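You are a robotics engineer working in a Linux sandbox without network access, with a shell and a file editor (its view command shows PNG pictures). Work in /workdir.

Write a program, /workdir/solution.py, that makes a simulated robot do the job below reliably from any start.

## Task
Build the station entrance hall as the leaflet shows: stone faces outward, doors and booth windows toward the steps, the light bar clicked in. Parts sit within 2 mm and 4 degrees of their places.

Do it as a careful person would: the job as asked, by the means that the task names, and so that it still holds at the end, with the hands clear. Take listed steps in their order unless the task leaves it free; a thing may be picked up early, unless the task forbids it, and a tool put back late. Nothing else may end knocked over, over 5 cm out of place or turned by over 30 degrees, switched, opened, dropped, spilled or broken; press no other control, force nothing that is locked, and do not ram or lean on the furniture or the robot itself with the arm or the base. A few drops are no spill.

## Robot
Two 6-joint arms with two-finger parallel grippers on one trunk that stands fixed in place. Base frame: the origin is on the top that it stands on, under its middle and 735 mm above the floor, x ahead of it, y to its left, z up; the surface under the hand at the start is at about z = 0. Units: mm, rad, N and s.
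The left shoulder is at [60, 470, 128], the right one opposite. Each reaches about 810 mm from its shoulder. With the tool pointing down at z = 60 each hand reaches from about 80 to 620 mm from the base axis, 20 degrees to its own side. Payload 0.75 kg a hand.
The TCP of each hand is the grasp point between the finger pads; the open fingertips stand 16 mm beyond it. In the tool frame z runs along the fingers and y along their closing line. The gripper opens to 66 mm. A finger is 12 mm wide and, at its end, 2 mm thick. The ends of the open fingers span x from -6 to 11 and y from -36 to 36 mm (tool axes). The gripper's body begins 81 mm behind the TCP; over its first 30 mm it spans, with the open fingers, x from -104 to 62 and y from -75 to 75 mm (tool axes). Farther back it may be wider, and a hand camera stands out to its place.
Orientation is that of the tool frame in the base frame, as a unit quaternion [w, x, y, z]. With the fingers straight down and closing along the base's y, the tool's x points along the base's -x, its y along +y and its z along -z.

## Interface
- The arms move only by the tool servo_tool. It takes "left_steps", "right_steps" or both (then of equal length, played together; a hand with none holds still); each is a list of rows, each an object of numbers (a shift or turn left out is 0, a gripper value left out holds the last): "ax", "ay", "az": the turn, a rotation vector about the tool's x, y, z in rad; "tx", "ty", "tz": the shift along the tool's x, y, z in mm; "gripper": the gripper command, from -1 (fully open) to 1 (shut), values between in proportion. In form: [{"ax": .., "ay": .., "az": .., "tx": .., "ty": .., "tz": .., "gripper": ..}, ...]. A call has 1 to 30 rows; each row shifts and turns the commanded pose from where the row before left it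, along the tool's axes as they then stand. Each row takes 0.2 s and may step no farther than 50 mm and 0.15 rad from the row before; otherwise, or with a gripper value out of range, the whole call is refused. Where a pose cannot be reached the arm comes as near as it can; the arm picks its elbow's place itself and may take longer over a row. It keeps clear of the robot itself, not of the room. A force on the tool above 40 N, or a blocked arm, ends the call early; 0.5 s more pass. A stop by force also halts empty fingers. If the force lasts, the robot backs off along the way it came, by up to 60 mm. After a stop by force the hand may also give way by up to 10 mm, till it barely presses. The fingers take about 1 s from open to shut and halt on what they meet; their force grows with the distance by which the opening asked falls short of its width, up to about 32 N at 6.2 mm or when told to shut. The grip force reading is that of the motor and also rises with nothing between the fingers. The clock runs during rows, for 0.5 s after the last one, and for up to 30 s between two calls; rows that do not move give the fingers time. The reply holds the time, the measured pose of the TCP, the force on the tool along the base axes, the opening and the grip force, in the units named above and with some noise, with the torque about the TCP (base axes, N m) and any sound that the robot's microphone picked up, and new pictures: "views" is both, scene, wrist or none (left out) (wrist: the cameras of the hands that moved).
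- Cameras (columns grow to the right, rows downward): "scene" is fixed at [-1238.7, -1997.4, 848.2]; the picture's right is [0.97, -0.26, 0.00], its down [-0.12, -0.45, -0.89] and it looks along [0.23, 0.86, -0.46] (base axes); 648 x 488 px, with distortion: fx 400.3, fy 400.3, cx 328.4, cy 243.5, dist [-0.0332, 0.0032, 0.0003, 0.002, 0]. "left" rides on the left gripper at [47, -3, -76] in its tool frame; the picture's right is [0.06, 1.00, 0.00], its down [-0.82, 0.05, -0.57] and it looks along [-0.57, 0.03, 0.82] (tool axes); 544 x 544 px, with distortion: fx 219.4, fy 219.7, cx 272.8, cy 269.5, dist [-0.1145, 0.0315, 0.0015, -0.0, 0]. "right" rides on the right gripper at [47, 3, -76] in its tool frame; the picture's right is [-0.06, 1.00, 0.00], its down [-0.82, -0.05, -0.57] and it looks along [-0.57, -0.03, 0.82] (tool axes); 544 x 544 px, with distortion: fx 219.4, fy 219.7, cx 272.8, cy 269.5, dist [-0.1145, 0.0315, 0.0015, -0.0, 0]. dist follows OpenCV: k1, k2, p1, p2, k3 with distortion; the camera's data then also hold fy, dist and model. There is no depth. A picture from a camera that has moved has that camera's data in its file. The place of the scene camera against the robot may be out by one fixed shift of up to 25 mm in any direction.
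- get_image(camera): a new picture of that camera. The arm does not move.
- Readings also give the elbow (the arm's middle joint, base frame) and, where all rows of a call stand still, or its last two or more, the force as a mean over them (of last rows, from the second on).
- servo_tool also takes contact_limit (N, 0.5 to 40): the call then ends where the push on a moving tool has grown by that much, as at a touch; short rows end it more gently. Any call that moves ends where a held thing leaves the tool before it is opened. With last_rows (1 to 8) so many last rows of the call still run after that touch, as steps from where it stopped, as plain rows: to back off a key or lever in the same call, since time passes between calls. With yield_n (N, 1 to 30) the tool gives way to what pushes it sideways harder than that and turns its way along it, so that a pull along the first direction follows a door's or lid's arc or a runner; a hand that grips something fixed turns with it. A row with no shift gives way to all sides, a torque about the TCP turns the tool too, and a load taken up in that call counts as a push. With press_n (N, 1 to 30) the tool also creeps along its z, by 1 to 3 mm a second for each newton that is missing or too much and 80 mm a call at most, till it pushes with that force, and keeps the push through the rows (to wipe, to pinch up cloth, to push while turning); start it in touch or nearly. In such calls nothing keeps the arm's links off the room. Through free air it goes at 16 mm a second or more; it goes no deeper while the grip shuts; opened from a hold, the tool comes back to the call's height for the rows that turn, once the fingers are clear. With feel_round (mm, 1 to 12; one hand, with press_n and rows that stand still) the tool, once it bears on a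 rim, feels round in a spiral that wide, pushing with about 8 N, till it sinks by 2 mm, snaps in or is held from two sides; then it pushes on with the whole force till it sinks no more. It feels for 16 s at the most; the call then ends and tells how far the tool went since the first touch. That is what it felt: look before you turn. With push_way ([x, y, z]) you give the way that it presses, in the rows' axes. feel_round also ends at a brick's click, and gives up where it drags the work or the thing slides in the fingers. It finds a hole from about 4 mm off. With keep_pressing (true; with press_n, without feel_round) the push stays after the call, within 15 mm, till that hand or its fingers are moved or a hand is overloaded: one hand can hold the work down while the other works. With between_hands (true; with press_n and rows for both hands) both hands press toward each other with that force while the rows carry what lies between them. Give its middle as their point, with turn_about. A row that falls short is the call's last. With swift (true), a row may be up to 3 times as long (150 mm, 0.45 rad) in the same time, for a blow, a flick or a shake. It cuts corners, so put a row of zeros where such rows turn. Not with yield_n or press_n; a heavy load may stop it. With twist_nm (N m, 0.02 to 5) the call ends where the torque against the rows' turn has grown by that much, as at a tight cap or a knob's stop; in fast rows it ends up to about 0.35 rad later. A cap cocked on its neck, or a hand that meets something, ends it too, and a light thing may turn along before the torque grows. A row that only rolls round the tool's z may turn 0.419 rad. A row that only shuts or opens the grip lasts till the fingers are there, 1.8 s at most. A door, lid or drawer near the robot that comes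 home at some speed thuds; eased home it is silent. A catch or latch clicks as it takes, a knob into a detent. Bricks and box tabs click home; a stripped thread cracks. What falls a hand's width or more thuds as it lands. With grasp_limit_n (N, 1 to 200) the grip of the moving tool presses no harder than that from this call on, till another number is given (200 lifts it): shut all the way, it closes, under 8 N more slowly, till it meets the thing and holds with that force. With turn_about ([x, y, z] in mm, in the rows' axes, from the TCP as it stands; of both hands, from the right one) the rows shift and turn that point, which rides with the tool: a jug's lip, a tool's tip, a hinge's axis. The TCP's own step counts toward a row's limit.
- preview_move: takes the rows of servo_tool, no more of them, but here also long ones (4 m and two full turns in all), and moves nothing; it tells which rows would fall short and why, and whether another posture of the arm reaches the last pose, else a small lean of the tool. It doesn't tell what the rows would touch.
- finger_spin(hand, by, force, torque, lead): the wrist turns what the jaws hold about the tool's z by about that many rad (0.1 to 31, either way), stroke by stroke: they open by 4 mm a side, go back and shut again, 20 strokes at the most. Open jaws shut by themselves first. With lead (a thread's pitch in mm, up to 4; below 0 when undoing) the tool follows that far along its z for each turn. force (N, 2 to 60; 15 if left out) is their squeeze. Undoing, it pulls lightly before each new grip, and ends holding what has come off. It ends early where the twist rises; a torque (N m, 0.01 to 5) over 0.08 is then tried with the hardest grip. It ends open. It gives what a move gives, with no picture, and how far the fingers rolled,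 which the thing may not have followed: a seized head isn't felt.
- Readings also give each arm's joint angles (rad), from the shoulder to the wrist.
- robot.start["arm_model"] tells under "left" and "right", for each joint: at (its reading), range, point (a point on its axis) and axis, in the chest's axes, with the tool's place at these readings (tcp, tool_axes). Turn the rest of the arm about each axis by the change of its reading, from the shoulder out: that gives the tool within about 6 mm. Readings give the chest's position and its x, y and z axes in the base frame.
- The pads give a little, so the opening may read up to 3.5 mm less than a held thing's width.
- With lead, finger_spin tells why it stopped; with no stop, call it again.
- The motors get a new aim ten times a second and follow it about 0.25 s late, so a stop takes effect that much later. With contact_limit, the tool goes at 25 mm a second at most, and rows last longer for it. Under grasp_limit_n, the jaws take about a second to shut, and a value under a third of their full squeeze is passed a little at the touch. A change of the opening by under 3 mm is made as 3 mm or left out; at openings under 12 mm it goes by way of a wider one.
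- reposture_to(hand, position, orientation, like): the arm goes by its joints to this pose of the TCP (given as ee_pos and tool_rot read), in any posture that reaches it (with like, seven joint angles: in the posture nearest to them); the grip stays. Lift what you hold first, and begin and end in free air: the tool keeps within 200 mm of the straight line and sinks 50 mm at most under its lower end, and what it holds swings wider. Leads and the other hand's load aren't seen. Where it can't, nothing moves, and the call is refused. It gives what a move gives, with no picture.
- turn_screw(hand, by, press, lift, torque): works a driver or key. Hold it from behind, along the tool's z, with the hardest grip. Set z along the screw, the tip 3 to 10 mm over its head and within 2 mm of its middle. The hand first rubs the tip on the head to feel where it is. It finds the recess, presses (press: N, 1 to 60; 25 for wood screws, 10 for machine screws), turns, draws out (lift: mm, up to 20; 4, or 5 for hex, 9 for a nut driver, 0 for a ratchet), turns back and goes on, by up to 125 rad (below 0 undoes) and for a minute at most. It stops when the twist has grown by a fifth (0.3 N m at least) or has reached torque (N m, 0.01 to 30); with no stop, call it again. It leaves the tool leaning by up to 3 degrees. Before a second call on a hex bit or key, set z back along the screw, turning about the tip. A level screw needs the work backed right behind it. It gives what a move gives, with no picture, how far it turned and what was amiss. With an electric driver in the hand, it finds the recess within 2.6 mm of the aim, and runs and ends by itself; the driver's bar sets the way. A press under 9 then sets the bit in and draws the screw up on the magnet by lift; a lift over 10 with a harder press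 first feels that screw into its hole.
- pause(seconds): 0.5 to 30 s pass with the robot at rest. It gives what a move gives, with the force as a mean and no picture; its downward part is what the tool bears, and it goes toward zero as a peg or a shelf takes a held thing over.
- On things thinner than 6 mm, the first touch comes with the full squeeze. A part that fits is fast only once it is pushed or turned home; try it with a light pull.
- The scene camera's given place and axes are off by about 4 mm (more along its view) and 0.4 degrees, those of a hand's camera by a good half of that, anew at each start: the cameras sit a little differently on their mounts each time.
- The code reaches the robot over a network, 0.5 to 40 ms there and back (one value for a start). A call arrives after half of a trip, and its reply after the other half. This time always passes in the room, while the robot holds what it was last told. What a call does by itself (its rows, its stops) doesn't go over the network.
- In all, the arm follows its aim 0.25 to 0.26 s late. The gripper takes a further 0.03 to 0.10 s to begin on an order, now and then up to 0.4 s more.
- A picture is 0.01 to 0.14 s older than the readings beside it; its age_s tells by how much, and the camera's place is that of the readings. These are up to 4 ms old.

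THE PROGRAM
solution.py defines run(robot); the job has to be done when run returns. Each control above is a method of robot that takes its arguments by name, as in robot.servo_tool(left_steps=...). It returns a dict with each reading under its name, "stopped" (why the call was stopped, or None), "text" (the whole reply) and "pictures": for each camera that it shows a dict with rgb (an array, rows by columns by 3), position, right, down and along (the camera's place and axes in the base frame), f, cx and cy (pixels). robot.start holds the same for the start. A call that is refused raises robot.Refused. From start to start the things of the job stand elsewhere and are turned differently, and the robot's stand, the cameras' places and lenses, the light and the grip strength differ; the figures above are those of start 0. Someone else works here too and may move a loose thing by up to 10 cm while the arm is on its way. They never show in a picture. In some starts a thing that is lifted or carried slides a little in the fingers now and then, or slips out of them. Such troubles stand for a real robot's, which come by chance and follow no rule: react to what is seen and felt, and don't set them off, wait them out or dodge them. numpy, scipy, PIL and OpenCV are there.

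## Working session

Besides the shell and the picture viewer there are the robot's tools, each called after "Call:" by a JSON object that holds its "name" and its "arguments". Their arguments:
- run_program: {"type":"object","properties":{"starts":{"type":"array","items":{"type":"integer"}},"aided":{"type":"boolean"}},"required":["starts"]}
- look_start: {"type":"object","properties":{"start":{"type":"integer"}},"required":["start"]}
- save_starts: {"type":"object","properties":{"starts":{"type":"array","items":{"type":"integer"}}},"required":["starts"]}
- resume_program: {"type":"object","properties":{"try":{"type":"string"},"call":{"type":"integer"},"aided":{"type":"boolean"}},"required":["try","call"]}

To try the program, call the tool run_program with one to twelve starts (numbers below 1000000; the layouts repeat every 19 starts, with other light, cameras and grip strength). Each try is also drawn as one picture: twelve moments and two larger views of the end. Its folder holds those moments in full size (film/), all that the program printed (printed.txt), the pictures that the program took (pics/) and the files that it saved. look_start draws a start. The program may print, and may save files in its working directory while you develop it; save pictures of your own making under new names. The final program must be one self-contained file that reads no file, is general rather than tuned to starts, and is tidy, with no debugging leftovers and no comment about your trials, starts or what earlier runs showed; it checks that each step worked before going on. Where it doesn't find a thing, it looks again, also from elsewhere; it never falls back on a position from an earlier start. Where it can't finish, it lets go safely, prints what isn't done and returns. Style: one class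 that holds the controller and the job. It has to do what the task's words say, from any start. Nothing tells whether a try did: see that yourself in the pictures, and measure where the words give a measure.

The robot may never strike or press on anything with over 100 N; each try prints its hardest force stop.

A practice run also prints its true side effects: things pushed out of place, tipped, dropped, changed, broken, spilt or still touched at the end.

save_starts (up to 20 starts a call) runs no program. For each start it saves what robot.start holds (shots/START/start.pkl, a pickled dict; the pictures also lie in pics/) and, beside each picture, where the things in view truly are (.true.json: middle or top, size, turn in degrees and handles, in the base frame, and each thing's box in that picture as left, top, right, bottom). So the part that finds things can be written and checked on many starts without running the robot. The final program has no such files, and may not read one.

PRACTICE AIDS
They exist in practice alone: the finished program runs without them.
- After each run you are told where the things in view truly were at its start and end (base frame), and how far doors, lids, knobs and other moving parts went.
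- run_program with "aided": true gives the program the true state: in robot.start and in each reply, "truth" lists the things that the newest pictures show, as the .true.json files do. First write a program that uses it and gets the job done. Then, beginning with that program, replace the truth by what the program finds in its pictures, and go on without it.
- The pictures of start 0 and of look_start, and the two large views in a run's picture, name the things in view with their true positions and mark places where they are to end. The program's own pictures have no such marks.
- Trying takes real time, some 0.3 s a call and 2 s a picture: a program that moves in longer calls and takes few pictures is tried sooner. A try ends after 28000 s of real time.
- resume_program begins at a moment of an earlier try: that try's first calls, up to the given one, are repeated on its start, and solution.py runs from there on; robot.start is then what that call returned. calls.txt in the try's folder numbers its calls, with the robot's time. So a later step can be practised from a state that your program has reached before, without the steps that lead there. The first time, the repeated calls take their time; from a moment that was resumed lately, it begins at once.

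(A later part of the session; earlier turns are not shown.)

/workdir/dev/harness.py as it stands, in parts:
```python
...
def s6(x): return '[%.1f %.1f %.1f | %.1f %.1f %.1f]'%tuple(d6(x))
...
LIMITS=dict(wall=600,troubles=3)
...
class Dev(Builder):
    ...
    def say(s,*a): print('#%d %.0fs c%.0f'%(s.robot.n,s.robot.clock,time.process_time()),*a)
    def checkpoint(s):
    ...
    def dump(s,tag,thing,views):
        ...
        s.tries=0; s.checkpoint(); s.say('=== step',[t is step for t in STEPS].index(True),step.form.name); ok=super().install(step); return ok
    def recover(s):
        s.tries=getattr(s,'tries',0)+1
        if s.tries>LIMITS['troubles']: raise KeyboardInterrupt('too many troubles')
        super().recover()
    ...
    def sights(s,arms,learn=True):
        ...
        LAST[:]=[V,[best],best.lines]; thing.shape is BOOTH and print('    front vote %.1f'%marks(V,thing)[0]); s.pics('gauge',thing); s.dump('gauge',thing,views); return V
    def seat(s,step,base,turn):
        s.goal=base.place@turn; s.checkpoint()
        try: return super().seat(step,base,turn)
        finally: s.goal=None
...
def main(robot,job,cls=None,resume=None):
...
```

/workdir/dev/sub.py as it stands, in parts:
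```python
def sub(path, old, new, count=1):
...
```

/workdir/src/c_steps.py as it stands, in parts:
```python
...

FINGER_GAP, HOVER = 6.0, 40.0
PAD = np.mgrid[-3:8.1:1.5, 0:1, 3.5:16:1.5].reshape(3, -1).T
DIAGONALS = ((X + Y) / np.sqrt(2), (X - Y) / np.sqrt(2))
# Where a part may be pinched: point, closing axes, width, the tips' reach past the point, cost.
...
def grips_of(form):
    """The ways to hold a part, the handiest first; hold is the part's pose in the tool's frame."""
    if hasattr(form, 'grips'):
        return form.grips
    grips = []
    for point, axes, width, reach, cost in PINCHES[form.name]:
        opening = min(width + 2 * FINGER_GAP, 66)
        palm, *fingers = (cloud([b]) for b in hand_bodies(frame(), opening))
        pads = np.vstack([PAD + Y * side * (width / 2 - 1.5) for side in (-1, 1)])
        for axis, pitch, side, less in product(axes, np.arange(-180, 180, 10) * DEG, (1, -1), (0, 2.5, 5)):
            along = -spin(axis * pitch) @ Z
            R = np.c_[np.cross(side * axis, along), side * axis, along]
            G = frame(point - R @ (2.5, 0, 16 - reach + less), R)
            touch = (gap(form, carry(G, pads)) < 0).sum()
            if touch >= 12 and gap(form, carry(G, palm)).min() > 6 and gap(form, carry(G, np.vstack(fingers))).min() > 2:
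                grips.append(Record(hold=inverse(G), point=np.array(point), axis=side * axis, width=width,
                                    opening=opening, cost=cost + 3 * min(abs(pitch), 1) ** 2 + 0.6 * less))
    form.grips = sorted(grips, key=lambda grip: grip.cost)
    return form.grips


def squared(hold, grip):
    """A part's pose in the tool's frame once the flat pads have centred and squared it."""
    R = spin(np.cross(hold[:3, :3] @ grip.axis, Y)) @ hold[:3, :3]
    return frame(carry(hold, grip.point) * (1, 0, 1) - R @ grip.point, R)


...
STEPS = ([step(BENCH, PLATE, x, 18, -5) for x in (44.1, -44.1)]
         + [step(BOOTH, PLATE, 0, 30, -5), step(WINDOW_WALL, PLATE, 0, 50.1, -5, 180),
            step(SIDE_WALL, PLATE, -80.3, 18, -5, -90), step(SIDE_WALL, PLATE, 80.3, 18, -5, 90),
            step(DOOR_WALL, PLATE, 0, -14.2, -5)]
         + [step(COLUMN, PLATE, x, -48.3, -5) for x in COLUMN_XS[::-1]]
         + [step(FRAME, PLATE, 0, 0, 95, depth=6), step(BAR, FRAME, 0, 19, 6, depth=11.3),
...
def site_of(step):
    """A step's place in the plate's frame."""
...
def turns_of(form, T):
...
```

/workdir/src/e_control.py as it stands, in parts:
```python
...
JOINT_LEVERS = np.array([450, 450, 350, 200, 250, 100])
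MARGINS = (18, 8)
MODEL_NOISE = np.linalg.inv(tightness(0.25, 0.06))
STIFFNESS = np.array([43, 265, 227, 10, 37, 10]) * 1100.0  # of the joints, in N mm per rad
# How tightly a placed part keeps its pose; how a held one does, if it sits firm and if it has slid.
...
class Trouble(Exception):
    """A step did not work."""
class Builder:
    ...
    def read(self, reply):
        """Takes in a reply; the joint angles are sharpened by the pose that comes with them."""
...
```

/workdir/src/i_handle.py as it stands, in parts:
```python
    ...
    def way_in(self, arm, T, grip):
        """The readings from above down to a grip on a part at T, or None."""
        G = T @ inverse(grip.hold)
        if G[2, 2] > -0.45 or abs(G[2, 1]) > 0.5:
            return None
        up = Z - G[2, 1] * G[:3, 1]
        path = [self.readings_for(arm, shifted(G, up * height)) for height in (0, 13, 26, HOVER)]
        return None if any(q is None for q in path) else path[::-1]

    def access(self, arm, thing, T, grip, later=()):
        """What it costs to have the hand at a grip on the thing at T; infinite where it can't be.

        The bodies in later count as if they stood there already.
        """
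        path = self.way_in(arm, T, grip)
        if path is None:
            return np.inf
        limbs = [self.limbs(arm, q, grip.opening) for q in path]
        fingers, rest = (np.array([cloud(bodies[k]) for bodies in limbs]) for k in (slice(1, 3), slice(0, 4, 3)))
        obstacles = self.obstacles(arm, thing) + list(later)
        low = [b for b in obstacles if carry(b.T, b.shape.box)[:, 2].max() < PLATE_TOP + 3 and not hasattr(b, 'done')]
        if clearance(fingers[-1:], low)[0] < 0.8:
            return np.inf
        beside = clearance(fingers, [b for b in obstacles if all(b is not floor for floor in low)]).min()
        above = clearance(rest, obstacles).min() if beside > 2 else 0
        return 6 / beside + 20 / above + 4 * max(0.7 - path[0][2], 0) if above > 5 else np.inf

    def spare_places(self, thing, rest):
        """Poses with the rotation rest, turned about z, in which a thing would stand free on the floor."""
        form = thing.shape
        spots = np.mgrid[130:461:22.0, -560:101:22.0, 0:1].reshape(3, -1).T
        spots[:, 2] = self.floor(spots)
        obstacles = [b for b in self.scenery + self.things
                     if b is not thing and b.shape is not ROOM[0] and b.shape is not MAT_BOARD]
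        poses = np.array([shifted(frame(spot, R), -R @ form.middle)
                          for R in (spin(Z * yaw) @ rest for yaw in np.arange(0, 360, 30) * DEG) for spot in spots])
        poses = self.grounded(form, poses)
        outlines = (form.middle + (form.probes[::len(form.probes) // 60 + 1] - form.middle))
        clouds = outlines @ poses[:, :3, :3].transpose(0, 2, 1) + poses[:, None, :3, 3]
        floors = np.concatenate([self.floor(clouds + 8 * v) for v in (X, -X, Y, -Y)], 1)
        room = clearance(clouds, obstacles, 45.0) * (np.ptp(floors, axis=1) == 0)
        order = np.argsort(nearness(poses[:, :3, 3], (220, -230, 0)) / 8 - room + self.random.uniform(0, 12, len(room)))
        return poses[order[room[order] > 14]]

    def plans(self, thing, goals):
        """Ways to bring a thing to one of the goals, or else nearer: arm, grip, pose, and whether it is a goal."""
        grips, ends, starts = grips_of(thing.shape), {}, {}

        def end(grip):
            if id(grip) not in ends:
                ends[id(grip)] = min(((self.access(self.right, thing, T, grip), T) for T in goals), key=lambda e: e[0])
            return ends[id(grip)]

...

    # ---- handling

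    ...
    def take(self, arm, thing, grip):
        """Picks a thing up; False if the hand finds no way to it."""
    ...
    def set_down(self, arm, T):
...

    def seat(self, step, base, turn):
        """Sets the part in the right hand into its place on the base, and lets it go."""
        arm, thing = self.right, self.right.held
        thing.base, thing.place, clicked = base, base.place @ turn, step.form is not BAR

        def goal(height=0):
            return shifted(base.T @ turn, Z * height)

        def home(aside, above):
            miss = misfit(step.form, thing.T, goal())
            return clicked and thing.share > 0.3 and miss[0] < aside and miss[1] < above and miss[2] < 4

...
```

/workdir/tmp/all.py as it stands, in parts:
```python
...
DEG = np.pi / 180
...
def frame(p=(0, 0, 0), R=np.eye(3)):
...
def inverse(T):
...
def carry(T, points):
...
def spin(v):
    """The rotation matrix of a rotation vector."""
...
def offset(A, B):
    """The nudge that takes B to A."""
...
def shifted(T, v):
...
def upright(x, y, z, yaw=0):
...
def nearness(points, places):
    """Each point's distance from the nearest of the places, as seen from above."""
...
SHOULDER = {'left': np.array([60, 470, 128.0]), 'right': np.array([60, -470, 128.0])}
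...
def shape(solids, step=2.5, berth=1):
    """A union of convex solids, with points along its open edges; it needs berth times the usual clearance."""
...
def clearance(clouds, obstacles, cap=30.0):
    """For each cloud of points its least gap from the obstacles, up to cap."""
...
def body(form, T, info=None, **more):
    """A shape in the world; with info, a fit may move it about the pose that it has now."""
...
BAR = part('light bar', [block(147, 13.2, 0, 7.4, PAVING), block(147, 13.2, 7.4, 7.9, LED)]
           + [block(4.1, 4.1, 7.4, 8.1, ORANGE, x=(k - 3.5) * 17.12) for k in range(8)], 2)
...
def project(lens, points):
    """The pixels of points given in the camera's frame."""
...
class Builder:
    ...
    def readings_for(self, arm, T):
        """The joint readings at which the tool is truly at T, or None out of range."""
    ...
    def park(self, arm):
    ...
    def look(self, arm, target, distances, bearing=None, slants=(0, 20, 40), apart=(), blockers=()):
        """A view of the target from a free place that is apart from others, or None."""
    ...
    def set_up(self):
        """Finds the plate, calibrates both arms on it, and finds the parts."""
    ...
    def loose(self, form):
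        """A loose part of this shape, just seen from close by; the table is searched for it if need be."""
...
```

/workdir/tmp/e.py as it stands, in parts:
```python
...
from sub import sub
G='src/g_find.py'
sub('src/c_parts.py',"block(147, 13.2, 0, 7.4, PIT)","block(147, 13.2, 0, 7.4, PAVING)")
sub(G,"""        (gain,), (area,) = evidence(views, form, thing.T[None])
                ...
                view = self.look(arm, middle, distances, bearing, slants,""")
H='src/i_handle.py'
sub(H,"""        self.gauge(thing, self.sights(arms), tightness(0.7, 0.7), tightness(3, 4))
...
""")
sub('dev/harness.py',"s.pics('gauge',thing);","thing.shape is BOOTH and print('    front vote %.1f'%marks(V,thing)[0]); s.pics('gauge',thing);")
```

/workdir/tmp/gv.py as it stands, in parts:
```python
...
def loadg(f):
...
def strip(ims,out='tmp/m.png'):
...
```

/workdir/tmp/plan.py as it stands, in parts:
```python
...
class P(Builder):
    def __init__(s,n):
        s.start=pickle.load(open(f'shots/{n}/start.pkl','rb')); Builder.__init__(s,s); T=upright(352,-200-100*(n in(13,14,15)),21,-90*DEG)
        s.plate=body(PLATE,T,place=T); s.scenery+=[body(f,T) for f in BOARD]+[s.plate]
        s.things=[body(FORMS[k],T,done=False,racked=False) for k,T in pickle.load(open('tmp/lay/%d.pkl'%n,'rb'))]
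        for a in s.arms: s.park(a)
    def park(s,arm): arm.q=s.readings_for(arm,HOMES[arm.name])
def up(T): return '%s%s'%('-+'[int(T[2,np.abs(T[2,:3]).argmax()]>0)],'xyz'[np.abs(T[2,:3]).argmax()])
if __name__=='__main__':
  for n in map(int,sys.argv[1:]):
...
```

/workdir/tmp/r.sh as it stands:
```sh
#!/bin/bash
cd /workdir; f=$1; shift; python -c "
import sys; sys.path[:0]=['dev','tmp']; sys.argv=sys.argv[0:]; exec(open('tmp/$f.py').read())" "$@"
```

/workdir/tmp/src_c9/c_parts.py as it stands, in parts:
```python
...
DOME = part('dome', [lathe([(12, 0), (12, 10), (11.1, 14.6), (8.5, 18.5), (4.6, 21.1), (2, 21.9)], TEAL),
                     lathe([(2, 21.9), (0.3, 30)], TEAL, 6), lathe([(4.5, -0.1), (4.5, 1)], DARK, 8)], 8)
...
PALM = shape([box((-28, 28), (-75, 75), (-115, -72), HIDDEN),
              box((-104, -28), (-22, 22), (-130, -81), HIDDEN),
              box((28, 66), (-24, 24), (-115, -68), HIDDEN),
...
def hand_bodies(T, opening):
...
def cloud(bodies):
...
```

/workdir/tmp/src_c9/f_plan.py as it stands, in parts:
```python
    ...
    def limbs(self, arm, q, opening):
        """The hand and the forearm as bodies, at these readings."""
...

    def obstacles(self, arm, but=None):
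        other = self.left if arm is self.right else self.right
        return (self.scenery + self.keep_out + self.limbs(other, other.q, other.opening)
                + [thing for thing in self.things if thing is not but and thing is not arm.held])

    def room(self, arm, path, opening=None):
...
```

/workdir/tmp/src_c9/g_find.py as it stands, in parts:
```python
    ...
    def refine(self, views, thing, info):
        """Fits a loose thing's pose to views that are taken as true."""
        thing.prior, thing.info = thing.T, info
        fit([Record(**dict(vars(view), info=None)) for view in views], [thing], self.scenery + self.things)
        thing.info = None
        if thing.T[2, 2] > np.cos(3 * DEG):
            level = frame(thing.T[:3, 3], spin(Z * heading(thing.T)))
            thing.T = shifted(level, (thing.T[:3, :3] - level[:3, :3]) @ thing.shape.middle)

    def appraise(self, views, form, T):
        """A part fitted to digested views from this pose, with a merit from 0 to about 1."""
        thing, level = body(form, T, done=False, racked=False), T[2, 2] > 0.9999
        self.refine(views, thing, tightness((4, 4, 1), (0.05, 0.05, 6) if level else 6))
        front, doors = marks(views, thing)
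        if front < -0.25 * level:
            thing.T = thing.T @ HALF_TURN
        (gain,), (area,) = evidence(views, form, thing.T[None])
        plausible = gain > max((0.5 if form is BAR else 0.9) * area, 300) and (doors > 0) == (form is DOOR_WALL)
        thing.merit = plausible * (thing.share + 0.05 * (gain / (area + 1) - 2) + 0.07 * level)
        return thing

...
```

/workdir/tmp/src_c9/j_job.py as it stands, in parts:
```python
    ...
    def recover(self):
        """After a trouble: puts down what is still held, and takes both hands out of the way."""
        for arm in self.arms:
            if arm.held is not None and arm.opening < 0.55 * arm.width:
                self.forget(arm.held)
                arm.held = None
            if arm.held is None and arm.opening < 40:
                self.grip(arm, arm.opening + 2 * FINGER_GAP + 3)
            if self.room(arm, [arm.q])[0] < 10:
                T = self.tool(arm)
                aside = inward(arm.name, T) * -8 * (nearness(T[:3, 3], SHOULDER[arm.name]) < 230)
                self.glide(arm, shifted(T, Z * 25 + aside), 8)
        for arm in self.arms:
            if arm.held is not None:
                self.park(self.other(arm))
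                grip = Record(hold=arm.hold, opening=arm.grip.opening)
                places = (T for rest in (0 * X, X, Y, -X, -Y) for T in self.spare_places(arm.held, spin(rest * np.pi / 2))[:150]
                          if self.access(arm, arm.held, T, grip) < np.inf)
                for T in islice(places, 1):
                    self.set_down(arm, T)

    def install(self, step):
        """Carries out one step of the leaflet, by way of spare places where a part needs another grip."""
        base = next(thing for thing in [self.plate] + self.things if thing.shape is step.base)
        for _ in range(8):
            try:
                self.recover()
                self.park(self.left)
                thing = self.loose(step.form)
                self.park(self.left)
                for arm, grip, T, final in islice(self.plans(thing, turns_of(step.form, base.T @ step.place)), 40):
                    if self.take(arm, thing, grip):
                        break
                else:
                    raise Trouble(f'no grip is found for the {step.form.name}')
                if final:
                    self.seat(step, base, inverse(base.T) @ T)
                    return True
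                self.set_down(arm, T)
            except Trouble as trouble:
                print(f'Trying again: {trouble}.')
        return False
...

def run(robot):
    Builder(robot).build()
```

```bash
cd /workdir && cat > tmp/t2.py <<'E'
from gv import *
fs=sorted(glob.glob('runs/030_start0/g/*gauge*'))
ims=[]
for f in [fs[3],fs[len(fs)//2],fs[-2]]:
    g=loadg(f); v=g['views'][-1]; print(f,v.hand)
    s=3; B=[b for b in v.screens][:3]
    U=np.vstack([project(v.lens,carry(inverse(v.T)@b.T,b.shape.points)) for b in B])
    x0,y0,x1,y1=np.clip(np.r_[U.min(0)-10,U.max(0)+30],0,544).astype(int)
    im=cv2.resize(np.clip((v.image[y0:y1,x0:x1,::-1]/255)**.6*255,0,255).astype(np.uint8),None,fx=s,fy=s,interpolation=cv2.INTER_CUBIC)
    for p in ((U-[x0,y0]+.5)*s).astype(int): cv2.circle(im,tuple(map(int,p)),1,(0,0,255),-1)
    ims.append(im[::-1,::-1])
strip(ims)
E
bash tmp/r.sh t2
```

```text
runs/030_start0/g/0094_gauge_bench.pkl left
runs/030_start0/g/0493_gauge_column.pkl left
runs/030_start0/g/0901_gauge_dome.pkl left
```

View /workdir/tmp/m.png

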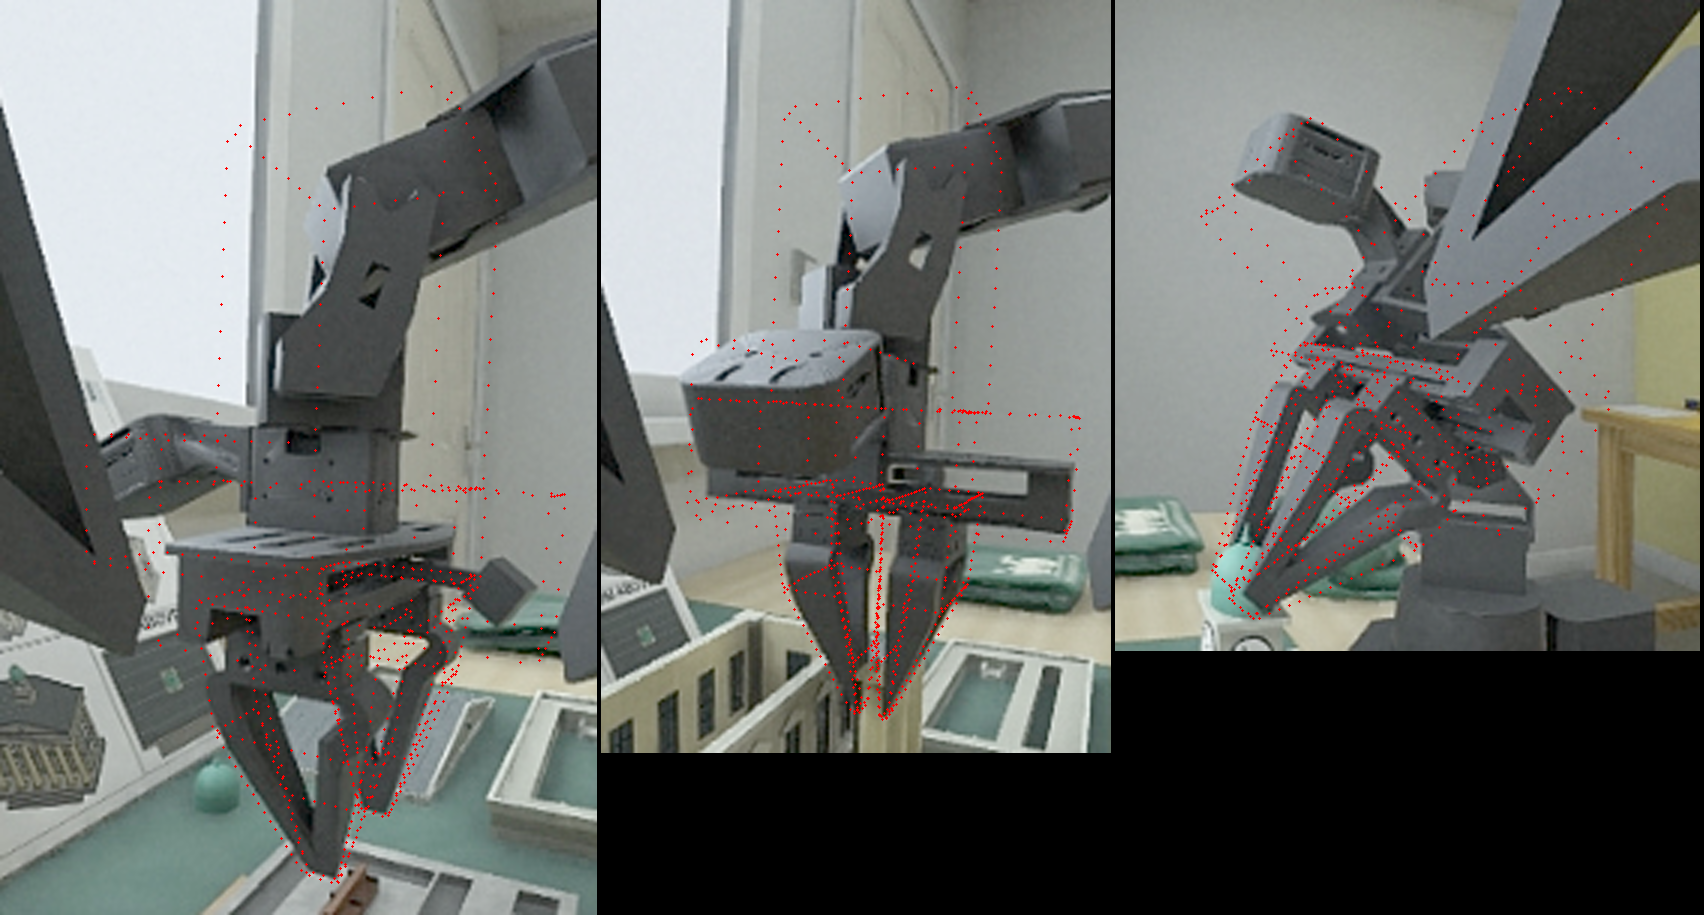

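```bash
cd /workdir && python - <<'E'
import sys; sys.path.insert(0,'dev')
from sub import sub
sub('src/c_parts.py',"box((-104, -28), (-22, 22), (-130, -81), HIDDEN)","box((-112, -28), (-22, 22), (-138, -91), HIDDEN)")
sub('src/c_steps.py',"""        opening = min(width + 2 * FINGER_GAP, 66)
        palm, *fingers = (cloud([b]) for b in hand_bodies(frame(), opening))
        pads = np.vstack([PAD + Y * side * (width / 2 - 1.5) for side in (-1, 1)])
        for axis, pitch, side, less in product(axes, np.arange(-180, 180, 10) * DEG, (1, -1), (0, 2.5, 5)):
            along = -spin(axis * pitch) @ Z
            R = np.c_[np.cross(side * axis, along), side * axis, along]
            G = frame(point - R @ (2.5, 0, 16 - reach + less), R)
            touch = (gap(form, carry(G, pads)) < 0).sum()
            if touch >= 12 and gap(form, carry(G, palm)).min() > 6 and gap(form, carry(G, np.vstack(fingers))).min() > 2:
                grips.append(Record(hold=inverse(G), point=np.array(point), axis=side * axis, width=width,
                                    opening=opening, cost=cost + 3 * min(abs(pitch), 1) ** 2 + 0.6 * less))
""","""        pads = np.vstack([PAD + Y * side * (width / 2 - 1.5) for side in (-1, 1)])
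        for axis, pitch, side, less in product(axes, np.arange(-180, 180, 10) * DEG, (1, -1), (0, 2.5, 5)):
            along = -spin(axis * pitch) @ Z
            R = np.c_[np.cross(side * axis, along), side * axis, along]
            G = frame(point - R @ (2.5, 0, 16 - reach + less), R)
            if (gap(form, carry(G, pads)) < 0).sum() < 12:
                continue
            turnable = form in_small and axis is Y and abs(pitch) < 0.4
            for askew in (0, -1, 1)[:1 + 2 * turnable]:
                H, opening = upright(0, 0, 0, askew * ASKEW) @ G, min(width + 2 * FINGER_GAP + 14 * abs(askew), 66)
                palm, *fingers = (gap(form, cloud([b])).min() for b in hand_bodies(H, opening))
                if palm > 6 and min(fingers) > 2:
                    grips.append(Record(hold=inverse(H), point=np.array(point), axis=side * axis, width=width, opening=opening,
                                        cost=cost + 3 * min(abs(pitch), 1) ** 2 + 0.6 * less + 6 * abs(askew)))
""".replace("form in_small","max(form.high) < 45 and form is not DOME"))
sub('src/c_steps.py',"FINGER_GAP, HOVER = 6.0, 40.0\n","FINGER_GAP, HOVER = 6.0, 40.0\nASKEW = 35 * DEG  # a small part turns this far into fingers that have no room to meet it squarely\n")
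sub('src/f_plan.py',"""    def obstacles(self, arm, but=None):
        other = self.left if arm is self.right else self.right
        return (self.scenery + self.keep_out + self.limbs(other, other.q, other.opening)
                + [thing for thing in self.things if thing is not but and thing is not arm.held])
""","""    def obstacles(self, arm, but=None, things=None):
        other = self.other(arm)
        return (self.scenery + self.keep_out + self.limbs(other, other.q, other.opening)
                + [thing for thing in things or self.things if thing is not but and thing is not arm.held])
""")
sub('src/i_handle.py',"""later=()):
        \"\"\"What it costs to have the hand at a grip on the thing at T; infinite where it can't be.

        The bodies in later count as if they stood there already.
        \"\"\"
""","""later=None):
        \"\"\"What it costs to have the hand at a grip on the thing at T; infinite where it can't be.

        With later, the parts are taken to stand as they do in that list.
        \"\"\"
""")
sub('src/i_handle.py',"self.obstacles(arm, thing) + list(later)","self.obstacles(arm, thing, later)")
s=open('src/i_handle.py').read()
a=s.index("    def plans(self"); b=s.index("    # ---- handling")
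s=s[:a]+'''    def handy(self, thing, T, later=None):
        """Whether one of the hands has an easy grip on the thing at T."""
        return any(grip.cost + self.access(arm, thing, T, grip, later) < EASY
                   for arm in self.arms for grip in grips_of(thing.shape) if grip.cost < EASY - 1)

    def plans(self, thing, goals, later=None):
        """Ways to bring a thing to one of the goals, or else nearer: arm, grip, pose, and whether it is a goal.

        With later, its turn is still to come, and it is only brought to where it can be had among these parts.
        """
        grips, ends, starts = grips_of(thing.shape), {}, {}

        def end(grip):
            if id(grip) not in ends:
                ends[id(grip)] = min(((self.access(self.right, thing, T, grip, later), T) for T in goals), key=lambda e: e[0])
            return ends[id(grip)]

        def start(arm, grip):
            if (arm.name, id(grip)) not in starts:
                starts[arm.name, id(grip)] = self.access(arm, thing, thing.T, grip)
            return starts[arm.name, id(grip)]

        def best(costed, count):
            found = islice(((cost + grip.cost, grip) for cost, grip in costed if cost < np.inf), count)
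            return [grip for _, grip in sorted(found, key=lambda pair: pair[0])]

        fine = [grip for grip in grips if grip.cost < 4]
        for grip in best(((start(self.right, g) + end(g)[0], g) for g in fine
                          if not later and start(self.right, g) < np.inf), 16):
            yield self.right, grip, end(grip)[1], True
        finals = best(((end(g)[0], g) for g in fine), 24)[:8]
        for rest in (0 * X, X, Y, -X, -Y):
            places = self.spare_places(thing, spin(rest * np.pi / 2), later)[:150]
            for arm in self.arms:
                self.park(self.other(arm))
                for grip in best(((start(arm, g), g) for g in grips if (spin(rest * np.pi / 2) @ g.hold[2, :3])[2] < -0.45), 10):
                    for T in places:
                        if self.access(arm, thing, T, grip) < EASY and (
                                rest.any() or any(self.access(self.right, thing, T, g, later) < 2 for g in finals)):
                            yield arm, grip, T, False
                            break

'''+s[b:]
open('src/i_handle.py','w').write(s)
sub('src/i_handle.py',"def spare_places(self, thing, rest):","def spare_places(self, thing, rest, later=None):")
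sub('src/i_handle.py',"obstacles = [b for b in self.scenery + self.things\n","obstacles = [b for b in self.scenery + self.things + (later or [])\n")
sub('src/e_control.py',"MARGINS = (18, 8)\n","MARGINS = (18, 8)\nEASY = 3.0  # the cost below which a grip counts as easy\n")
s=open('src/j_job.py').read()
a=s.index("    def install(self"); b=s.index("def run(robot)")
s=s[:a]+'''    def fetch(self, step, later=None):
        """Takes up the part for a step; True if it can go to its place so, else it is set down on a spare place."""
        self.recover()
        self.park(self.left)
        thing = self.loose(step.form)
        self.park(self.left)
        for arm, grip, T, final in islice(self.plans(thing, turns_of(step.form, self.plate.T @ site_of(step)), later), 40):
            if self.take(arm, thing, grip):
                return T if final else self.set_down(arm, T)
        raise Trouble(f'no grip is found for the {step.form.name}')

    def make_way(self):
        """Brings out those parts of the upper storeys that the walls would shut in."""
        for index, step in [(index, step) for index, step in enumerate(STEPS) if site_of(step)[2, 3] > 0] * 2:
            later = [body(s.form, self.plate.T @ site_of(s), done=True) for s in STEPS[:index]]
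            later += [thing for thing in self.things if any(thing.shape is s.form for s in STEPS[index + 1:])]
            try:
                self.park(self.left)
                if any(thing.shape is step.form and not self.handy(thing, thing.T, later) and self.handy(thing, thing.T)
                       for thing in self.things):
                    self.fetch(step, later)
            except Trouble as trouble:
                print(f'Trying again: {trouble}.')

    def install(self, step):
        """Carries out one step of the leaflet, by way of spare places where a part needs another grip."""
        base = next(thing for thing in [self.plate] + self.things if thing.shape is step.base)
        for _ in range(8):
            try:
                T = self.fetch(step)
                if T is not None:
                    self.seat(step, base, inverse(self.plate.T @ site_of(step) @ inverse(step.place)) @ T)
                    return True
            except Trouble as trouble:
                print(f'Trying again: {trouble}.')
        return False

    def build(self):
        self.set_up()
        self.make_way()
        for step in STEPS:
            if not self.install(step):
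                print('not done', step.form.name)
                break
        for arm in self.arms[::-1]:
            self.park(arm)


'''+s[b:]
open('src/j_job.py','w').write(s)
E
```

```text
(no output)
```

```bash
cd /workdir && python - <<'E'
import sys; sys.path.insert(0,'dev')
from sub import sub
sub('src/j_job.py',"""\"\"\"Takes up the part for a step; True if it can go to its place so, else it is set down on a spare place.\"\"\"""",
"""\"\"\"Takes up the part for a step and returns its place; or sets it down on a spare one and returns None.\"\"\"""")
sub('src/j_job.py',"""                return T if final else self.set_down(arm, T)
""","""                if not final:
                    self.set_down(arm, T)
                return T if final else None
""")
sub('src/j_job.py',"""                T = self.fetch(step)
                if T is not None:
                    self.seat(step, base, inverse(self.plate.T @ site_of(step) @ inverse(step.place)) @ T)
""","""                place = self.fetch(step)
                if place is not None:
                    self.seat(step, base, place)
""")
sub('src/i_handle.py',"def seat(self, step, base, turn):","def seat(self, step, base, place):")
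sub('src/i_handle.py',"thing.base, thing.place, clicked = base, base.place @ turn, step.form is not BAR","thing.base, thing.place, clicked = base, place, step.form is not BAR")
sub('src/i_handle.py',"return shifted(base.T @ turn, Z * height)","return shifted(base.T @ inverse(base.place) @ place, Z * height)")
sub('dev/harness.py',"""    def seat(s,step,base,turn):
        s.goal=base.place@turn; s.checkpoint()
        try: return super().seat(step,base,turn)""","""    def seat(s,step,base,place):
        s.goal=place; s.checkpoint()
        try: return super().seat(step,base,place)""")
sub('dev/harness.py',"""    def recover(s):""","""    def make_way(s):
        s.tries=-9; s.say('=== step 99 way'); super().make_way()
    def recover(s):""")
s=open('tmp/plan.py').read()
s=s[:s.index("def up(T)")]+'''    def recover(s): pass
    def loose(s,form):
        C=[t for t in s.things if t.shape is form and not t.done]
        if not C: raise Trouble('MISSING')
        return min(C,key=lambda t:nearness(t.T[:3,3],SHOULDER['right']))
    def take(s,arm,thing,grip): s.cur=thing; s.o=' %s(%d %d %s)%s%.0f'%(thing.shape.name[:5],*thing.T[:2,3],up(thing.T),arm.name[0],grip.cost); s.c=grip.cost; return True
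    def set_down(s,arm,T): s.cur.T=T; s.out+=s.o+'>(%d %d %s)'%(*T[:2,3],up(T))
    def seat(s,step,base,place):
        s.cur.T=s.cur.place=place; s.cur.done=True
        if s.c>1.2: s.out+=s.o+'!'
def up(T): return '%s%s'%('-+'[int(T[2,np.abs(T[2,:3]).argmax()]>0)],'xyz'[np.abs(T[2,:3]).argmax()])
if __name__=='__main__':
  for n in map(int,sys.argv[1:]):
    b=P(n); b.out=''; t0=time.time(); b.make_way(); b.out+=' |%.0fs|'%(time.time()-t0)
    for i,step in enumerate(STEPS):
        if not b.install(step): b.out+=' FAILED %d'%i; break
    print(n,b.out,'%.0fs'%(time.time()-t0),flush=True)
'''
open('tmp/plan.py','w').write(s)
E
(bash tmp/r.sh plan 1 2 3 8 10 > tmp/pA.txt 2>&1 &  bash tmp/r.sh plan 9 14 17 0 16 > tmp/pB.txt 2>&1; wait); cat tmp/pA.txt tmp/pB.txt
```

```text
Trying again: no grip is found for the bench.
Trying again: no grip is found for the bench.
Trying again: no grip is found for the bench.
Trying again: no grip is found for the bench.
Trying again: no grip is found for the bench.
Trying again: no grip is found for the bench.
Trying again: no grip is found for the bench.
Trying again: no grip is found for the bench.
1  light(458 -75 +z)r0>(130 -76 +z) |5s| FAILED 1 43s
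2  light(458 -200 +z)r0>(130 -142 +z) |3s| bench(184 -32 +z)r2! 18s
3  light(467 -118 +z)r0>(130 -252 +z) |2s| turre(170 -148 +y)r1! dome(164 -381 -y)r4>(159 -208 -y) dome(159 -208 -y)r3>(164 -222 -y) dome(164 -222 -y)r1! 22s
8  |1s| bench(136 -361 +z)r2! bench(170 -168 +y)r3>(159 -234 +y) bench(159 -234 +y)r4>(174 -230 +z) light(462 29 +z)r2! turre(185 20 +y)r3>(162 -204 +y) turre(162 -204 +y)r2! 23s
10  turre(474 -186 +z)r0>(218 -230 +z) dome(476 -254 +z)r0>(152 -296 +z) |6s| bench(149 -39 +z)r4! 16s
9  |3s| bench(194 53 +z)r4! booth(175 -4 -x)r4>(217 -234 -x) booth(217 -234 -x)r3>(218 -230 +z) 23s
14  light(458 -300 +z)r0>(130 -208 +z) |2s| turre(318 85 +y)l1>(152 -186 +z) 16s
17  light(458 -199 +z)r0>(130 -230 +z) |2s| bench(101 -359 +z)r2! booth(448 42 +z)l3>(218 -252 +z) turre(365 174 +z)r1! 14s
0  turre(470 -152 +z)r0>(152 -230 +z) |3s| light(476 54 +z)l2>(130 -120 +z) 17s
16  light(458 -199 +z)r0>(130 -54 +z) |2s| bench(183 -413 +z)r3>(152 -274 +z) bench(65 108 +z)r2! 17s
```

```bash
cd /workdir && cat > tmp/t2.py <<'E'
exec(open('tmp/plan.py').read().split("if __name__")[0])
b=P(1); t=[t for t in b.things if t.shape is BENCH and t.T[0,3]>400][0]; print(t.T.round(2))
G=grips_of(BENCH); print(len(G),sum(g.cost>=6 for g in G))
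for g in G:
    if g.cost<6 or g.opening<35 or g.width>20: continue
    H=t.T@inverse(g.hold); p=b.way_in(b.left,t.T,g)
    if p is None: print('%.1f'%g.cost,H[:3,1].round(2),H[:3,2].round(2),H[2,3].round(),'no ik',[b.readings_for(b.left,shifted(H,Z*h)) is not None for h in (0,40)]); continue
    L=[b.limbs(b.left,q,g.opening) for q in p]; O=b.obstacles(b.left,t)
    print('%.1f'%g.cost,H[:3,1].round(2),H[:3,2].round(2),H[2,3].round(),[clearance(np.array([cloud([l[k]]) for l in L]),O).min().round(1) for k in range(4)])
E
bash tmp/r.sh t2
```

```text
[[ -0.84   0.54   0.   451.67]
 [ -0.54  -0.84   0.    43.22]
 [  0.     0.     1.     8.91]
 [  0.     0.     0.     1.  ]]
458 198
8.0 [-0.03 -1.    0.  ] [ 0.  0. -1.] 31.0 [np.float64(6.9), np.float64(5.4), np.float64(5.4), np.float64(30.0)]
8.0 [ 0.93 -0.37  0.  ] [ 0.  0. -1.] 31.0 [np.float64(-2.0), np.float64(-3.1), np.float64(5.4), np.float64(30.0)]
8.0 [0.03 1.   0.  ] [ 0.  0. -1.] 31.0 [np.float64(-3.0), np.float64(5.4), np.float64(5.4), np.float64(30.0)]
8.0 [-0.93  0.37  0.  ] [ 0.  0. -1.] 31.0 [np.float64(-2.4), np.float64(5.4), np.float64(-3.0), np.float64(30.0)]
8.1 [-0.03 -1.    0.  ] [-0.17  0.01 -0.98] 31.0 no ik [False, False]
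8.1 [ 0.93 -0.37  0.  ] [-0.07 -0.16 -0.98] 31.0 [np.float64(-2.3), np.float64(-2.8), np.float64(4.4), np.float64(30.0)]
8.1 [0.03 1.   0.  ] [-0.17  0.01 -0.98] 30.0 no ik [False, False]
8.1 [-0.93  0.37  0.  ] [-0.07 -0.16 -0.98] 30.0 [np.float64(-2.9), np.float64(4.4), np.float64(-2.9), np.float64(30.0)]
8.1 [-0.03 -1.    0.  ] [ 0.17 -0.01 -0.98] 30.0 [np.float64(-3.0), np.float64(-1.1), np.float64(-3.0), np.float64(30.0)]
8.1 [ 0.93 -0.37  0.  ] [ 0.07  0.16 -0.98] 30.0 no ik [False, False]
8.1 [0.03 1.   0.  ] [ 0.17 -0.01 -0.98] 31.0 [np.float64(-0.6), np.float64(-1.0), np.float64(1.8), np.float64(30.0)]
8.1 [-0.93  0.37  0.  ] [ 0.07  0.16 -0.98] 31.0 no ik [True, False]
8.4 [-0.03 -1.    0.  ] [-0.34  0.01 -0.94] 31.0 no ik [False, False]
8.4 [ 0.93 -0.37  0.  ] [-0.13 -0.32 -0.94] 31.0 [np.float64(-2.9), np.float64(-2.3), np.float64(3.5), np.float64(30.0)]
8.4 [0.03 1.   0.  ] [-0.34  0.01 -0.94] 29.0 no ik [False, False]
8.4 [-0.93  0.37  0.  ] [-0.13 -0.32 -0.94] 29.0 [np.float64(-2.4), np.float64(3.5), np.float64(-1.6), np.float64(30.0)]
8.4 [-0.03 -1.    0.  ] [ 0.34 -0.01 -0.94] 29.0 [np.float64(-2.3), np.float64(-3.1), np.float64(-2.9), np.float64(30.0)]
8.4 [ 0.93 -0.37  0.  ] [ 0.13  0.32 -0.94] 29.0 no ik [False, False]
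8.4 [0.03 1.   0.  ] [ 0.34 -0.01 -0.94] 31.0 [np.float64(-3.2), np.float64(-2.9), np.float64(-3.1), np.float64(30.0)]
8.4 [-0.93  0.37  0.  ] [ 0.13  0.32 -0.94] 31.0 no ik [False, False]
9.5 [-0.03 -1.    0.  ] [ 0.  0. -1.] 33.0 [np.float64(6.9), np.float64(7.9), np.float64(7.9), np.float64(30.0)]
9.5 [ 0.93 -0.37  0.  ] [ 0.  0. -1.] 33.0 [np.float64(-2.0), np.float64(-3.1), np.float64(7.9), np.float64(30.0)]
9.5 [0.03 1.   0.  ] [ 0.  0. -1.] 33.0 [np.float64(-3.0), np.float64(7.9), np.float64(7.9), np.float64(30.0)]
9.5 [-0.93  0.37  0.  ] [ 0.  0. -1.] 33.0 [np.float64(-2.4), np.float64(7.9), np.float64(-3.0), np.float64(30.0)]
9.6 [-0.03 -1.    0.  ] [-0.17  0.01 -0.98] 34.0 no ik [False, False]
9.6 [ 0.93 -0.37  0.  ] [-0.07 -0.16 -0.98] 34.0 [np.float64(-2.2), np.float64(-2.9), np.float64(6.9), np.float64(30.0)]
9.6 [0.03 1.   0.  ] [-0.17  0.01 -0.98] 33.0 no ik [False, False]
9.6 [-0.93  0.37  0.  ] [-0.07 -0.16 -0.98] 33.0 [np.float64(-3.3), np.float64(6.9), np.float64(-2.9), np.float64(30.0)]
9.6 [-0.03 -1.    0.  ] [ 0.17 -0.01 -0.98] 33.0 [np.float64(-2.9), np.float64(-1.6), np.float64(-2.9), np.float64(30.0)]
9.6 [ 0.93 -0.37  0.  ] [ 0.07  0.16 -0.98] 33.0 no ik [False, False]
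9.6 [0.03 1.   0.  ] [ 0.17 -0.01 -0.98] 34.0 [np.float64(-1.0), np.float64(-1.4), np.float64(1.4), np.float64(30.0)]
9.6 [-0.93  0.37  0.  ] [ 0.07  0.16 -0.98] 34.0 no ik [False, False]
9.9 [-0.03 -1.    0.  ] [-0.34  0.01 -0.94] 33.0 no ik [False, False]
9.9 [ 0.93 -0.37  0.  ] [-0.13 -0.32 -0.94] 33.0 [np.float64(-2.9), np.float64(-1.9), np.float64(5.9), np.float64(30.0)]
9.9 [0.03 1.   0.  ] [-0.34  0.01 -0.94] 32.0 no ik [False, False]
9.9 [-0.93  0.37  0.  ] [-0.13 -0.32 -0.94] 32.0 [np.float64(-2.7), np.float64(5.9), np.float64(-1.2), np.float64(30.0)]
9.9 [-0.03 -1.    0.  ] [ 0.34 -0.01 -0.94] 32.0 [np.float64(-2.7), np.float64(-3.0), np.float64(-2.9), np.float64(30.0)]
9.9 [ 0.93 -0.37  0.  ] [ 0.13  0.32 -0.94] 32.0 no ik [False, False]
9.9 [0.03 1.   0.  ] [ 0.34 -0.01 -0.94] 33.0 [np.float64(-3.0), np.float64(-2.8), np.float64(-3.0), np.float64(30.0)]
9.9 [-0.93  0.37  0.  ] [ 0.13  0.32 -0.94] 33.0 no ik [False, False]
```

```bash
cd /workdir && python - <<'E'
import sys; sys.path.insert(0,'dev')
from sub import sub
s=open('src/i_handle.py').read()
a=s.index("        finals = best(((end(g)[0]"); b=s.index("    # ---- handling")
s=s[:a]+'''        for choosy, rest in product((True, False), RESTS):
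            facing = [grip for grip in grips if points_down(frame(R=rest) @ inverse(grip.hold))]
            nexts = ([g for g in facing if g.cost < 4 and points_down(inverse(g.hold))] if rest[2, 2] < 0.5
                     else best(((end(g)[0], g) for g in fine), 24)[:8])
            places = self.spare_places(thing, rest, later)
            for arm in self.arms:
                self.park(self.other(arm))
                for grip in best(((start(arm, g), g) for g in facing), 10):
                    for T in islice((T for T in places if self.way_in(arm, T, grip)), 120):
                        if self.access(arm, thing, T, grip) < EASY and (
                                not choosy or any(self.access(self.right, thing, T, g, later) < 2 for g in nexts)):
                            yield arm, grip, T, False
                            break

'''+s[b:]
open('src/i_handle.py','w').write(s)
sub('src/i_handle.py',"        if G[2, 2] > -0.45 or abs(G[2, 1]) > 0.5:\n","        if not points_down(G):\n")
sub('src/c_steps.py',"def squared(hold, grip):","""def points_down(G):
    \"\"\"Whether a tool comes from high enough, with its jaws level enough, to work on the table.\"\"\"
    return G[2, 2] < -0.45 and abs(G[2, 1]) < 0.5


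def squared(hold, grip):""")
sub('src/c_steps.py',"PAD = np.mgrid","RESTS = [spin(v * np.pi / 2) for v in (0 * X, X, Y, -X, -Y)]  # upright and on each side\nPAD = np.mgrid")
sub('src/j_job.py',"""                places = (T for rest in (0 * X, X, Y, -X, -Y) for T in self.spare_places(arm.held, spin(rest * np.pi / 2))[:150]
                          if self.access(arm, arm.held, T, grip) < np.inf)""","""                places = (T for rest in RESTS for T in self.spare_places(arm.held, rest)
                          if self.access(arm, arm.held, T, grip) < EASY)""")
sub('src/g_find.py',"""            thing.T = shifted(level, (thing.T[:3, :3] - level[:3, :3]) @ thing.shape.middle)
""","""            thing.T = shifted(level, (thing.T[:3, :3] - level[:3, :3]) @ thing.shape.middle)
        elif thing.shape is DOME:
            thing.T = thing.T @ upright(0, 0, 0, np.arctan2(-thing.T[2, 0], thing.T[2, 1]) * (thing.info is None))
""".replace(" * (thing.info is None)",""))
E
grep -n "elif thing.shape is DOME" -A2 src/g_find.py
```

```text
109:        elif thing.shape is DOME:
110-            thing.T = thing.T @ upright(0, 0, 0, np.arctan2(-thing.T[2, 0], thing.T[2, 1]))
111-
```

```bash
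cd /workdir && python - <<'E'
import sys; sys.path.insert(0,'dev')
from sub import sub
sub('src/g_find.py',"""        elif thing.shape is DOME:
            thing.T = thing.T @ upright(0, 0, 0, np.arctan2(-thing.T[2, 0], thing.T[2, 1]))
""","")
sub('src/g_find.py',"""            thing.T = thing.T @ HALF_TURN
        (gain,)""","""            thing.T = thing.T @ HALF_TURN
        if form is DOME:
            thing.T = thing.T @ upright(0, 0, 0, np.arctan2(-thing.T[2, 0], thing.T[2, 1] + 1e-9))
        (gain,)""")
sub('tmp/plan.py',"        for a in s.arms: s.park(a)\n","        for a in s.arms: s.park(a)\n        for t in s.things:\n            if t.shape is DOME: t.T=t.T@upright(0,0,0,np.arctan2(-t.T[2,0],t.T[2,1]+1e-9))\n")
E
(bash tmp/r.sh plan 1 3 8 5 12 13 > tmp/pA.txt 2>&1 &  bash tmp/r.sh plan 9 14 17 4 6 7 11 15 18 > tmp/pB.txt 2>&1; wait); cat tmp/pA.txt tmp/pB.txt
```

```text
1  light(458 -75 +z)r0>(130 -76 +z) |4s| bench(451 43 +z)l8>(152 56 +z) 20s
3  light(467 -118 +z)r0>(130 -252 +z) |2s| turre(170 -148 +y)r1! dome(164 -381 +y)r3>(144 -261 +y) dome(144 -261 +y)r2! 19s
8  |1s| bench(136 -361 +z)r2! bench(170 -168 +y)r3>(159 -234 +y) bench(159 -234 +y)r4>(174 -230 +z) light(462 29 +z)r2! turre(185 20 +y)r3>(162 -204 +y) turre(162 -204 +y)r2! 21s
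5  light(458 -199 +z)r0>(130 -76 +z) |5s| turre(461 -38 +z)r2! 17s
12  light(473 -175 +z)r0>(130 -164 +z) |2s| bench(282 177 +z)l0>(152 12 +z) turre(397 163 +z)r2! 13s
13  light(459 -221 +z)r0>(130 -76 +z) dome(475 -412 +z)r0>(152 56 +z) |8s| turre(491 298 +z)l0>(152 -98 +z) 18s
9  |2s| bench(194 53 +z)r4! booth(175 -4 -x)r4>(217 -234 -x) booth(217 -234 -x)r3>(218 -230 +z) 21s
14  light(458 -300 +z)r0>(130 -208 +z) |2s| turre(318 85 +y)l1>(152 -186 +z) 15s
17  light(458 -199 +z)r0>(130 -230 +z) |2s| bench(101 -359 +z)r2! booth(448 42 +z)l3>(218 -252 +z) turre(365 174 +z)r1! 14s
4  light(458 -199 +z)r0>(130 -142 +z) turre(475 -81 +z)r0>(218 -230 +z) dome(473 -303 +z)r0>(152 -296 +z) |7s| bench(201 -103 +z)r2! 19s
6  light(458 -200 +z)r0>(130 12 +z) |3s| bench(190 -38 +z)r4! turre(455 113 +z)l0>(152 -98 +z) 16s
7  light(458 -200 +z)r0>(130 -76 +z) turre(475 -81 +z)r0>(218 -340 +z) |4s| bench(193 70 +z)r2! 14s
11  light(458 -200 +z)r0>(130 -208 +z) |2s| 14s
15  light(458 -300 +z)r0>(130 -120 +z) dome(475 -412 +z)r0>(152 -186 +z) |5s| 14s
18  light(458 -199 +z)r0>(152 -208 +z) |2s| bench(96 -327 +z)r2! bench(164 -69 +z)r2! 14s
```

```bash
cd /workdir
cat tmp/det.py | head -50; OMP_NUM_THREADS=1 python - <<'E'
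import subprocess,resource,sys
print(subprocess.run([sys.executable,'tmp/det.py','3'],capture_output=True,text=True).stdout[-1500:]); print(resource.getrusage(resource.RUSAGE_CHILDREN).ru_maxrss/1024)
E
```

```text
"""offline replay of a survey: plate detection, calibration, detection"""
import sys; sys.path[:0]=['dev','tmp']
from gt import *
ORDER=[ROOF,FRAME,DOOR_WALL,WINDOW_WALL,SIDE_WALL,SIDE_WALL]+[COLUMN]*6+[BAR,TURRET,BOOTH,BENCH,BENCH,DOME]
def judge(n,form,T):
    c=carry(T,form.middle); C=[t for t in TR[n] if SH.get(t['name']) is form]
    tilt=np.degrees(np.arccos(np.clip(T[2,2],-1,1)))
    if not C: return 'no truth %s yaw %.0f tilt %.0f'%(c.round(),heading(T)/DEG,tilt),False
    t=min(C,key=lambda t:np.linalg.norm(t['centre']-c)); m=360/form.turns if form is not DOME else 1e-3; dy=(heading(T)/DEG-t['yaw']+m/2)%m-m/2
    bad=np.linalg.norm(c-t['centre'])>4 or (abs(dy)>6 and t['tilt']<40) or abs(tilt-t['tilt'])>8
    return 'd %s yaw %.1f tilt %.0f/%d'%((c-t['centre']).round(1),dy,tilt,t['tilt']),bad
class Fake(Builder):
    def __init__(s,n):
        s.n=n; s.d=load(n); s.start=pickle.load(open(f'shots/{n}/start.pkl','rb')); Builder.__init__(s,s); s.true=scenery(n)[-1].T; s.rows_=[]
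    def get_image(s,camera): return dict(pictures={camera:s.p})
    def view(s,i):
        s.p=s.d['pics'][i]; arm=s.right if s.p['hand']=='right' else s.left; arm.q=s.p['q']; v=s.snap(arm); v.n=i
        W=s.plate.T@inverse(s.true) if s.plate else np.eye(4); k=HANDS.index(arm.name)
        v.screens=hand_bodies(s.tool(arm),66)+hand_bodies(W@s.p['tools'][1-k],66); return v
    def appraise(s,views,form,T):
        thing=super().appraise(views,form,T); (gain,),(area,)=evidence(views,form,thing.T[None]); s.note(form,thing,gain,area); return thing
    def note(s,form,thing,gain,area):
        thing.text='%d %-13s area %6.0f q %5.2f share %.2f merit %.2f '%(s.n,form.name,area,gain/(area+1),thing.share,thing.merit); t,bad=judge(s.n,form,s.true@inverse(s.plate.T)@thing.T); thing.text+=t+' BAD'*bool(bad)
        print('   ',thing.text,flush=True)
    def first(s):
        v=s.view(0); ok=s.find_plate(v); print(s.n,'plate',ok and d6(offset(s.plate.T,s.true)),'%.2f'%v.share); return v
    def reg(s,v):
        n=len(s.fixes); s.register(v); ok=len(s.fixes)>n; e=d6(offset(s.true@inverse(s.plate.T)@v.T,s.d['pics'][v.n]['Tfit']))
        return '%d:%s%.2f(%.0f)'%(v.n,'' if ok else 'NO',v.share,np.linalg.norm(e[:3]))
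if __name__=='__main__':
  for n in map(int,sys.argv[1:]):
    b=Fake(n); t0=time.time(); V=[b.first()]; out=[]
    for i in range(1,14): V.append(b.view(i)); out.append(b.reg(V[-1]))
    print(n,' '.join(out),'%.0fs'%(time.time()-t0)); missing=list(ORDER)
    for rnd in range(2):
        for v in V: digest(v,b.scenery+b.things)
        for strict in(True,False):
          for form in b.missing():
            th=b.locate(V,form,strict=strict)
            if th:
                print(th.text,'TAKEN'); b.things.append(th); missing=[f for i,f in enumerate(missing) if i!=[g is form for g in missing].index(True)]
                for v in V: paint(v,[th])
        if rnd==0:
            out=[]
            for i in range(14,21): V.append(b.view(i)); out.append(b.reg(V[-1]))
            print(n,'left',' '.join(out),'%.0fs'%(time.time()-t0))
    print(n,'missing',[f.name for f in missing],'%.0fs'%(time.time()-t0))
    W=b.true@inverse(b.plate.T); pickle.dump([(t.shape.name,W@t.T) for t in b.things],open('tmp/lay/%d.pkl'%n,'wb'))
.00 d [-1.5 -0.1  1.6] yaw 0.1 tilt 132/0 BAD
    3 bench         area   2445 q  0.34 share 0.27 merit 0.00 d [ 2.4  2.2 10. ] yaw -3.9 tilt 95/0 BAD
3 bench         area   2456 q  2.54 share 0.52 merit 0.62 d [-0.7 -0.3  0.4] yaw -0.1 tilt 0/0 TAKEN
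    3 bench         area   1645 q  1.47 share 0.57 merit 0.61 d [-1.3  0.4 -0.3] yaw -0.3 tilt 0/0
    3 bench         area   1645 q  1.45 share 0.57 merit 0.61 d [-1.3  0.4 -0.3] yaw -0.2 tilt 0/0
    3 bench         area   1724 q  0.85 share 0.41 merit 0.00 d [-2.2 -0.2 -1.2] yaw -0.2 tilt 85/0 BAD
    3 bench         area      0 q  0.00 share 0.71 merit 0.00 d [273.2  81.9  12.3] yaw -52.3 tilt 165/0 BAD
    3 bench         area    523 q -0.57 share 0.40 merit 0.00 d [202.  146.5  19. ] yaw -10.9 tilt 97/0 BAD
3 bench         area   1645 q  1.47 share 0.57 merit 0.61 d [-1.3  0.4 -0.3] yaw -0.3 tilt 0/0 TAKEN
    3 dome          area   1091 q  3.39 share 0.31 merit 0.45 d [ 2.8 -0.9  6. ] yaw -0.0 tilt 0/105 BAD
    3 dome          area   1095 q  3.55 share 0.32 merit 0.39 d [ 1.8 -1.6  6.6] yaw -0.0 tilt 20/105 BAD
    3 dome          area   1058 q  3.57 share 0.56 merit 0.64 d [-1.4 -0.7  0.7] yaw -0.0 tilt 105/105
    3 dome          area   1078 q  2.91 share 0.27 merit 0.32 d [8.2 4.8 0.3] yaw -0.0 tilt 112/105 BAD
3 dome          area   1058 q  3.57 share 0.56 merit 0.64 d [-1.4 -0.7  0.7] yaw -0.0 tilt 105/105 TAKEN
3 left 14:0.81(6) 15:0.83(5) 16:0.78(0) 17:0.81(5) 18:0.77(4) 19:0.79(7) 20:0.72(10) 51s
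3 missing [] 57s

196.8359375
```

```bash
cd /workdir && cat > solution.py <<'E'
import sys; sys.path.insert(0,'/workdir/dev')
from harness import *
def job(b):
    LIMITS.update(wall=4500,troubles=5)
    b.build()
    b.say('=== step 98 final')
    for arm,bearing in ((b.right,20),(b.left,-65)):
        v=b.look(arm,b.plate.T[:3,3]+Z*80,(300,340,390),bearing*DEG,(40,55))
        if v is not None:
            V=b.sights([arm],False); b.dump('final',b.things[-1],V)
            for t in b.things:
                if t.done: print('   ',t.shape.name,'share %.2f n %d'%(t.share,t.count),s6(offset(t.T,t.place)))
    b.park(b.left)
def run(robot): main(robot,job)
E
```

```text
(no output)
```

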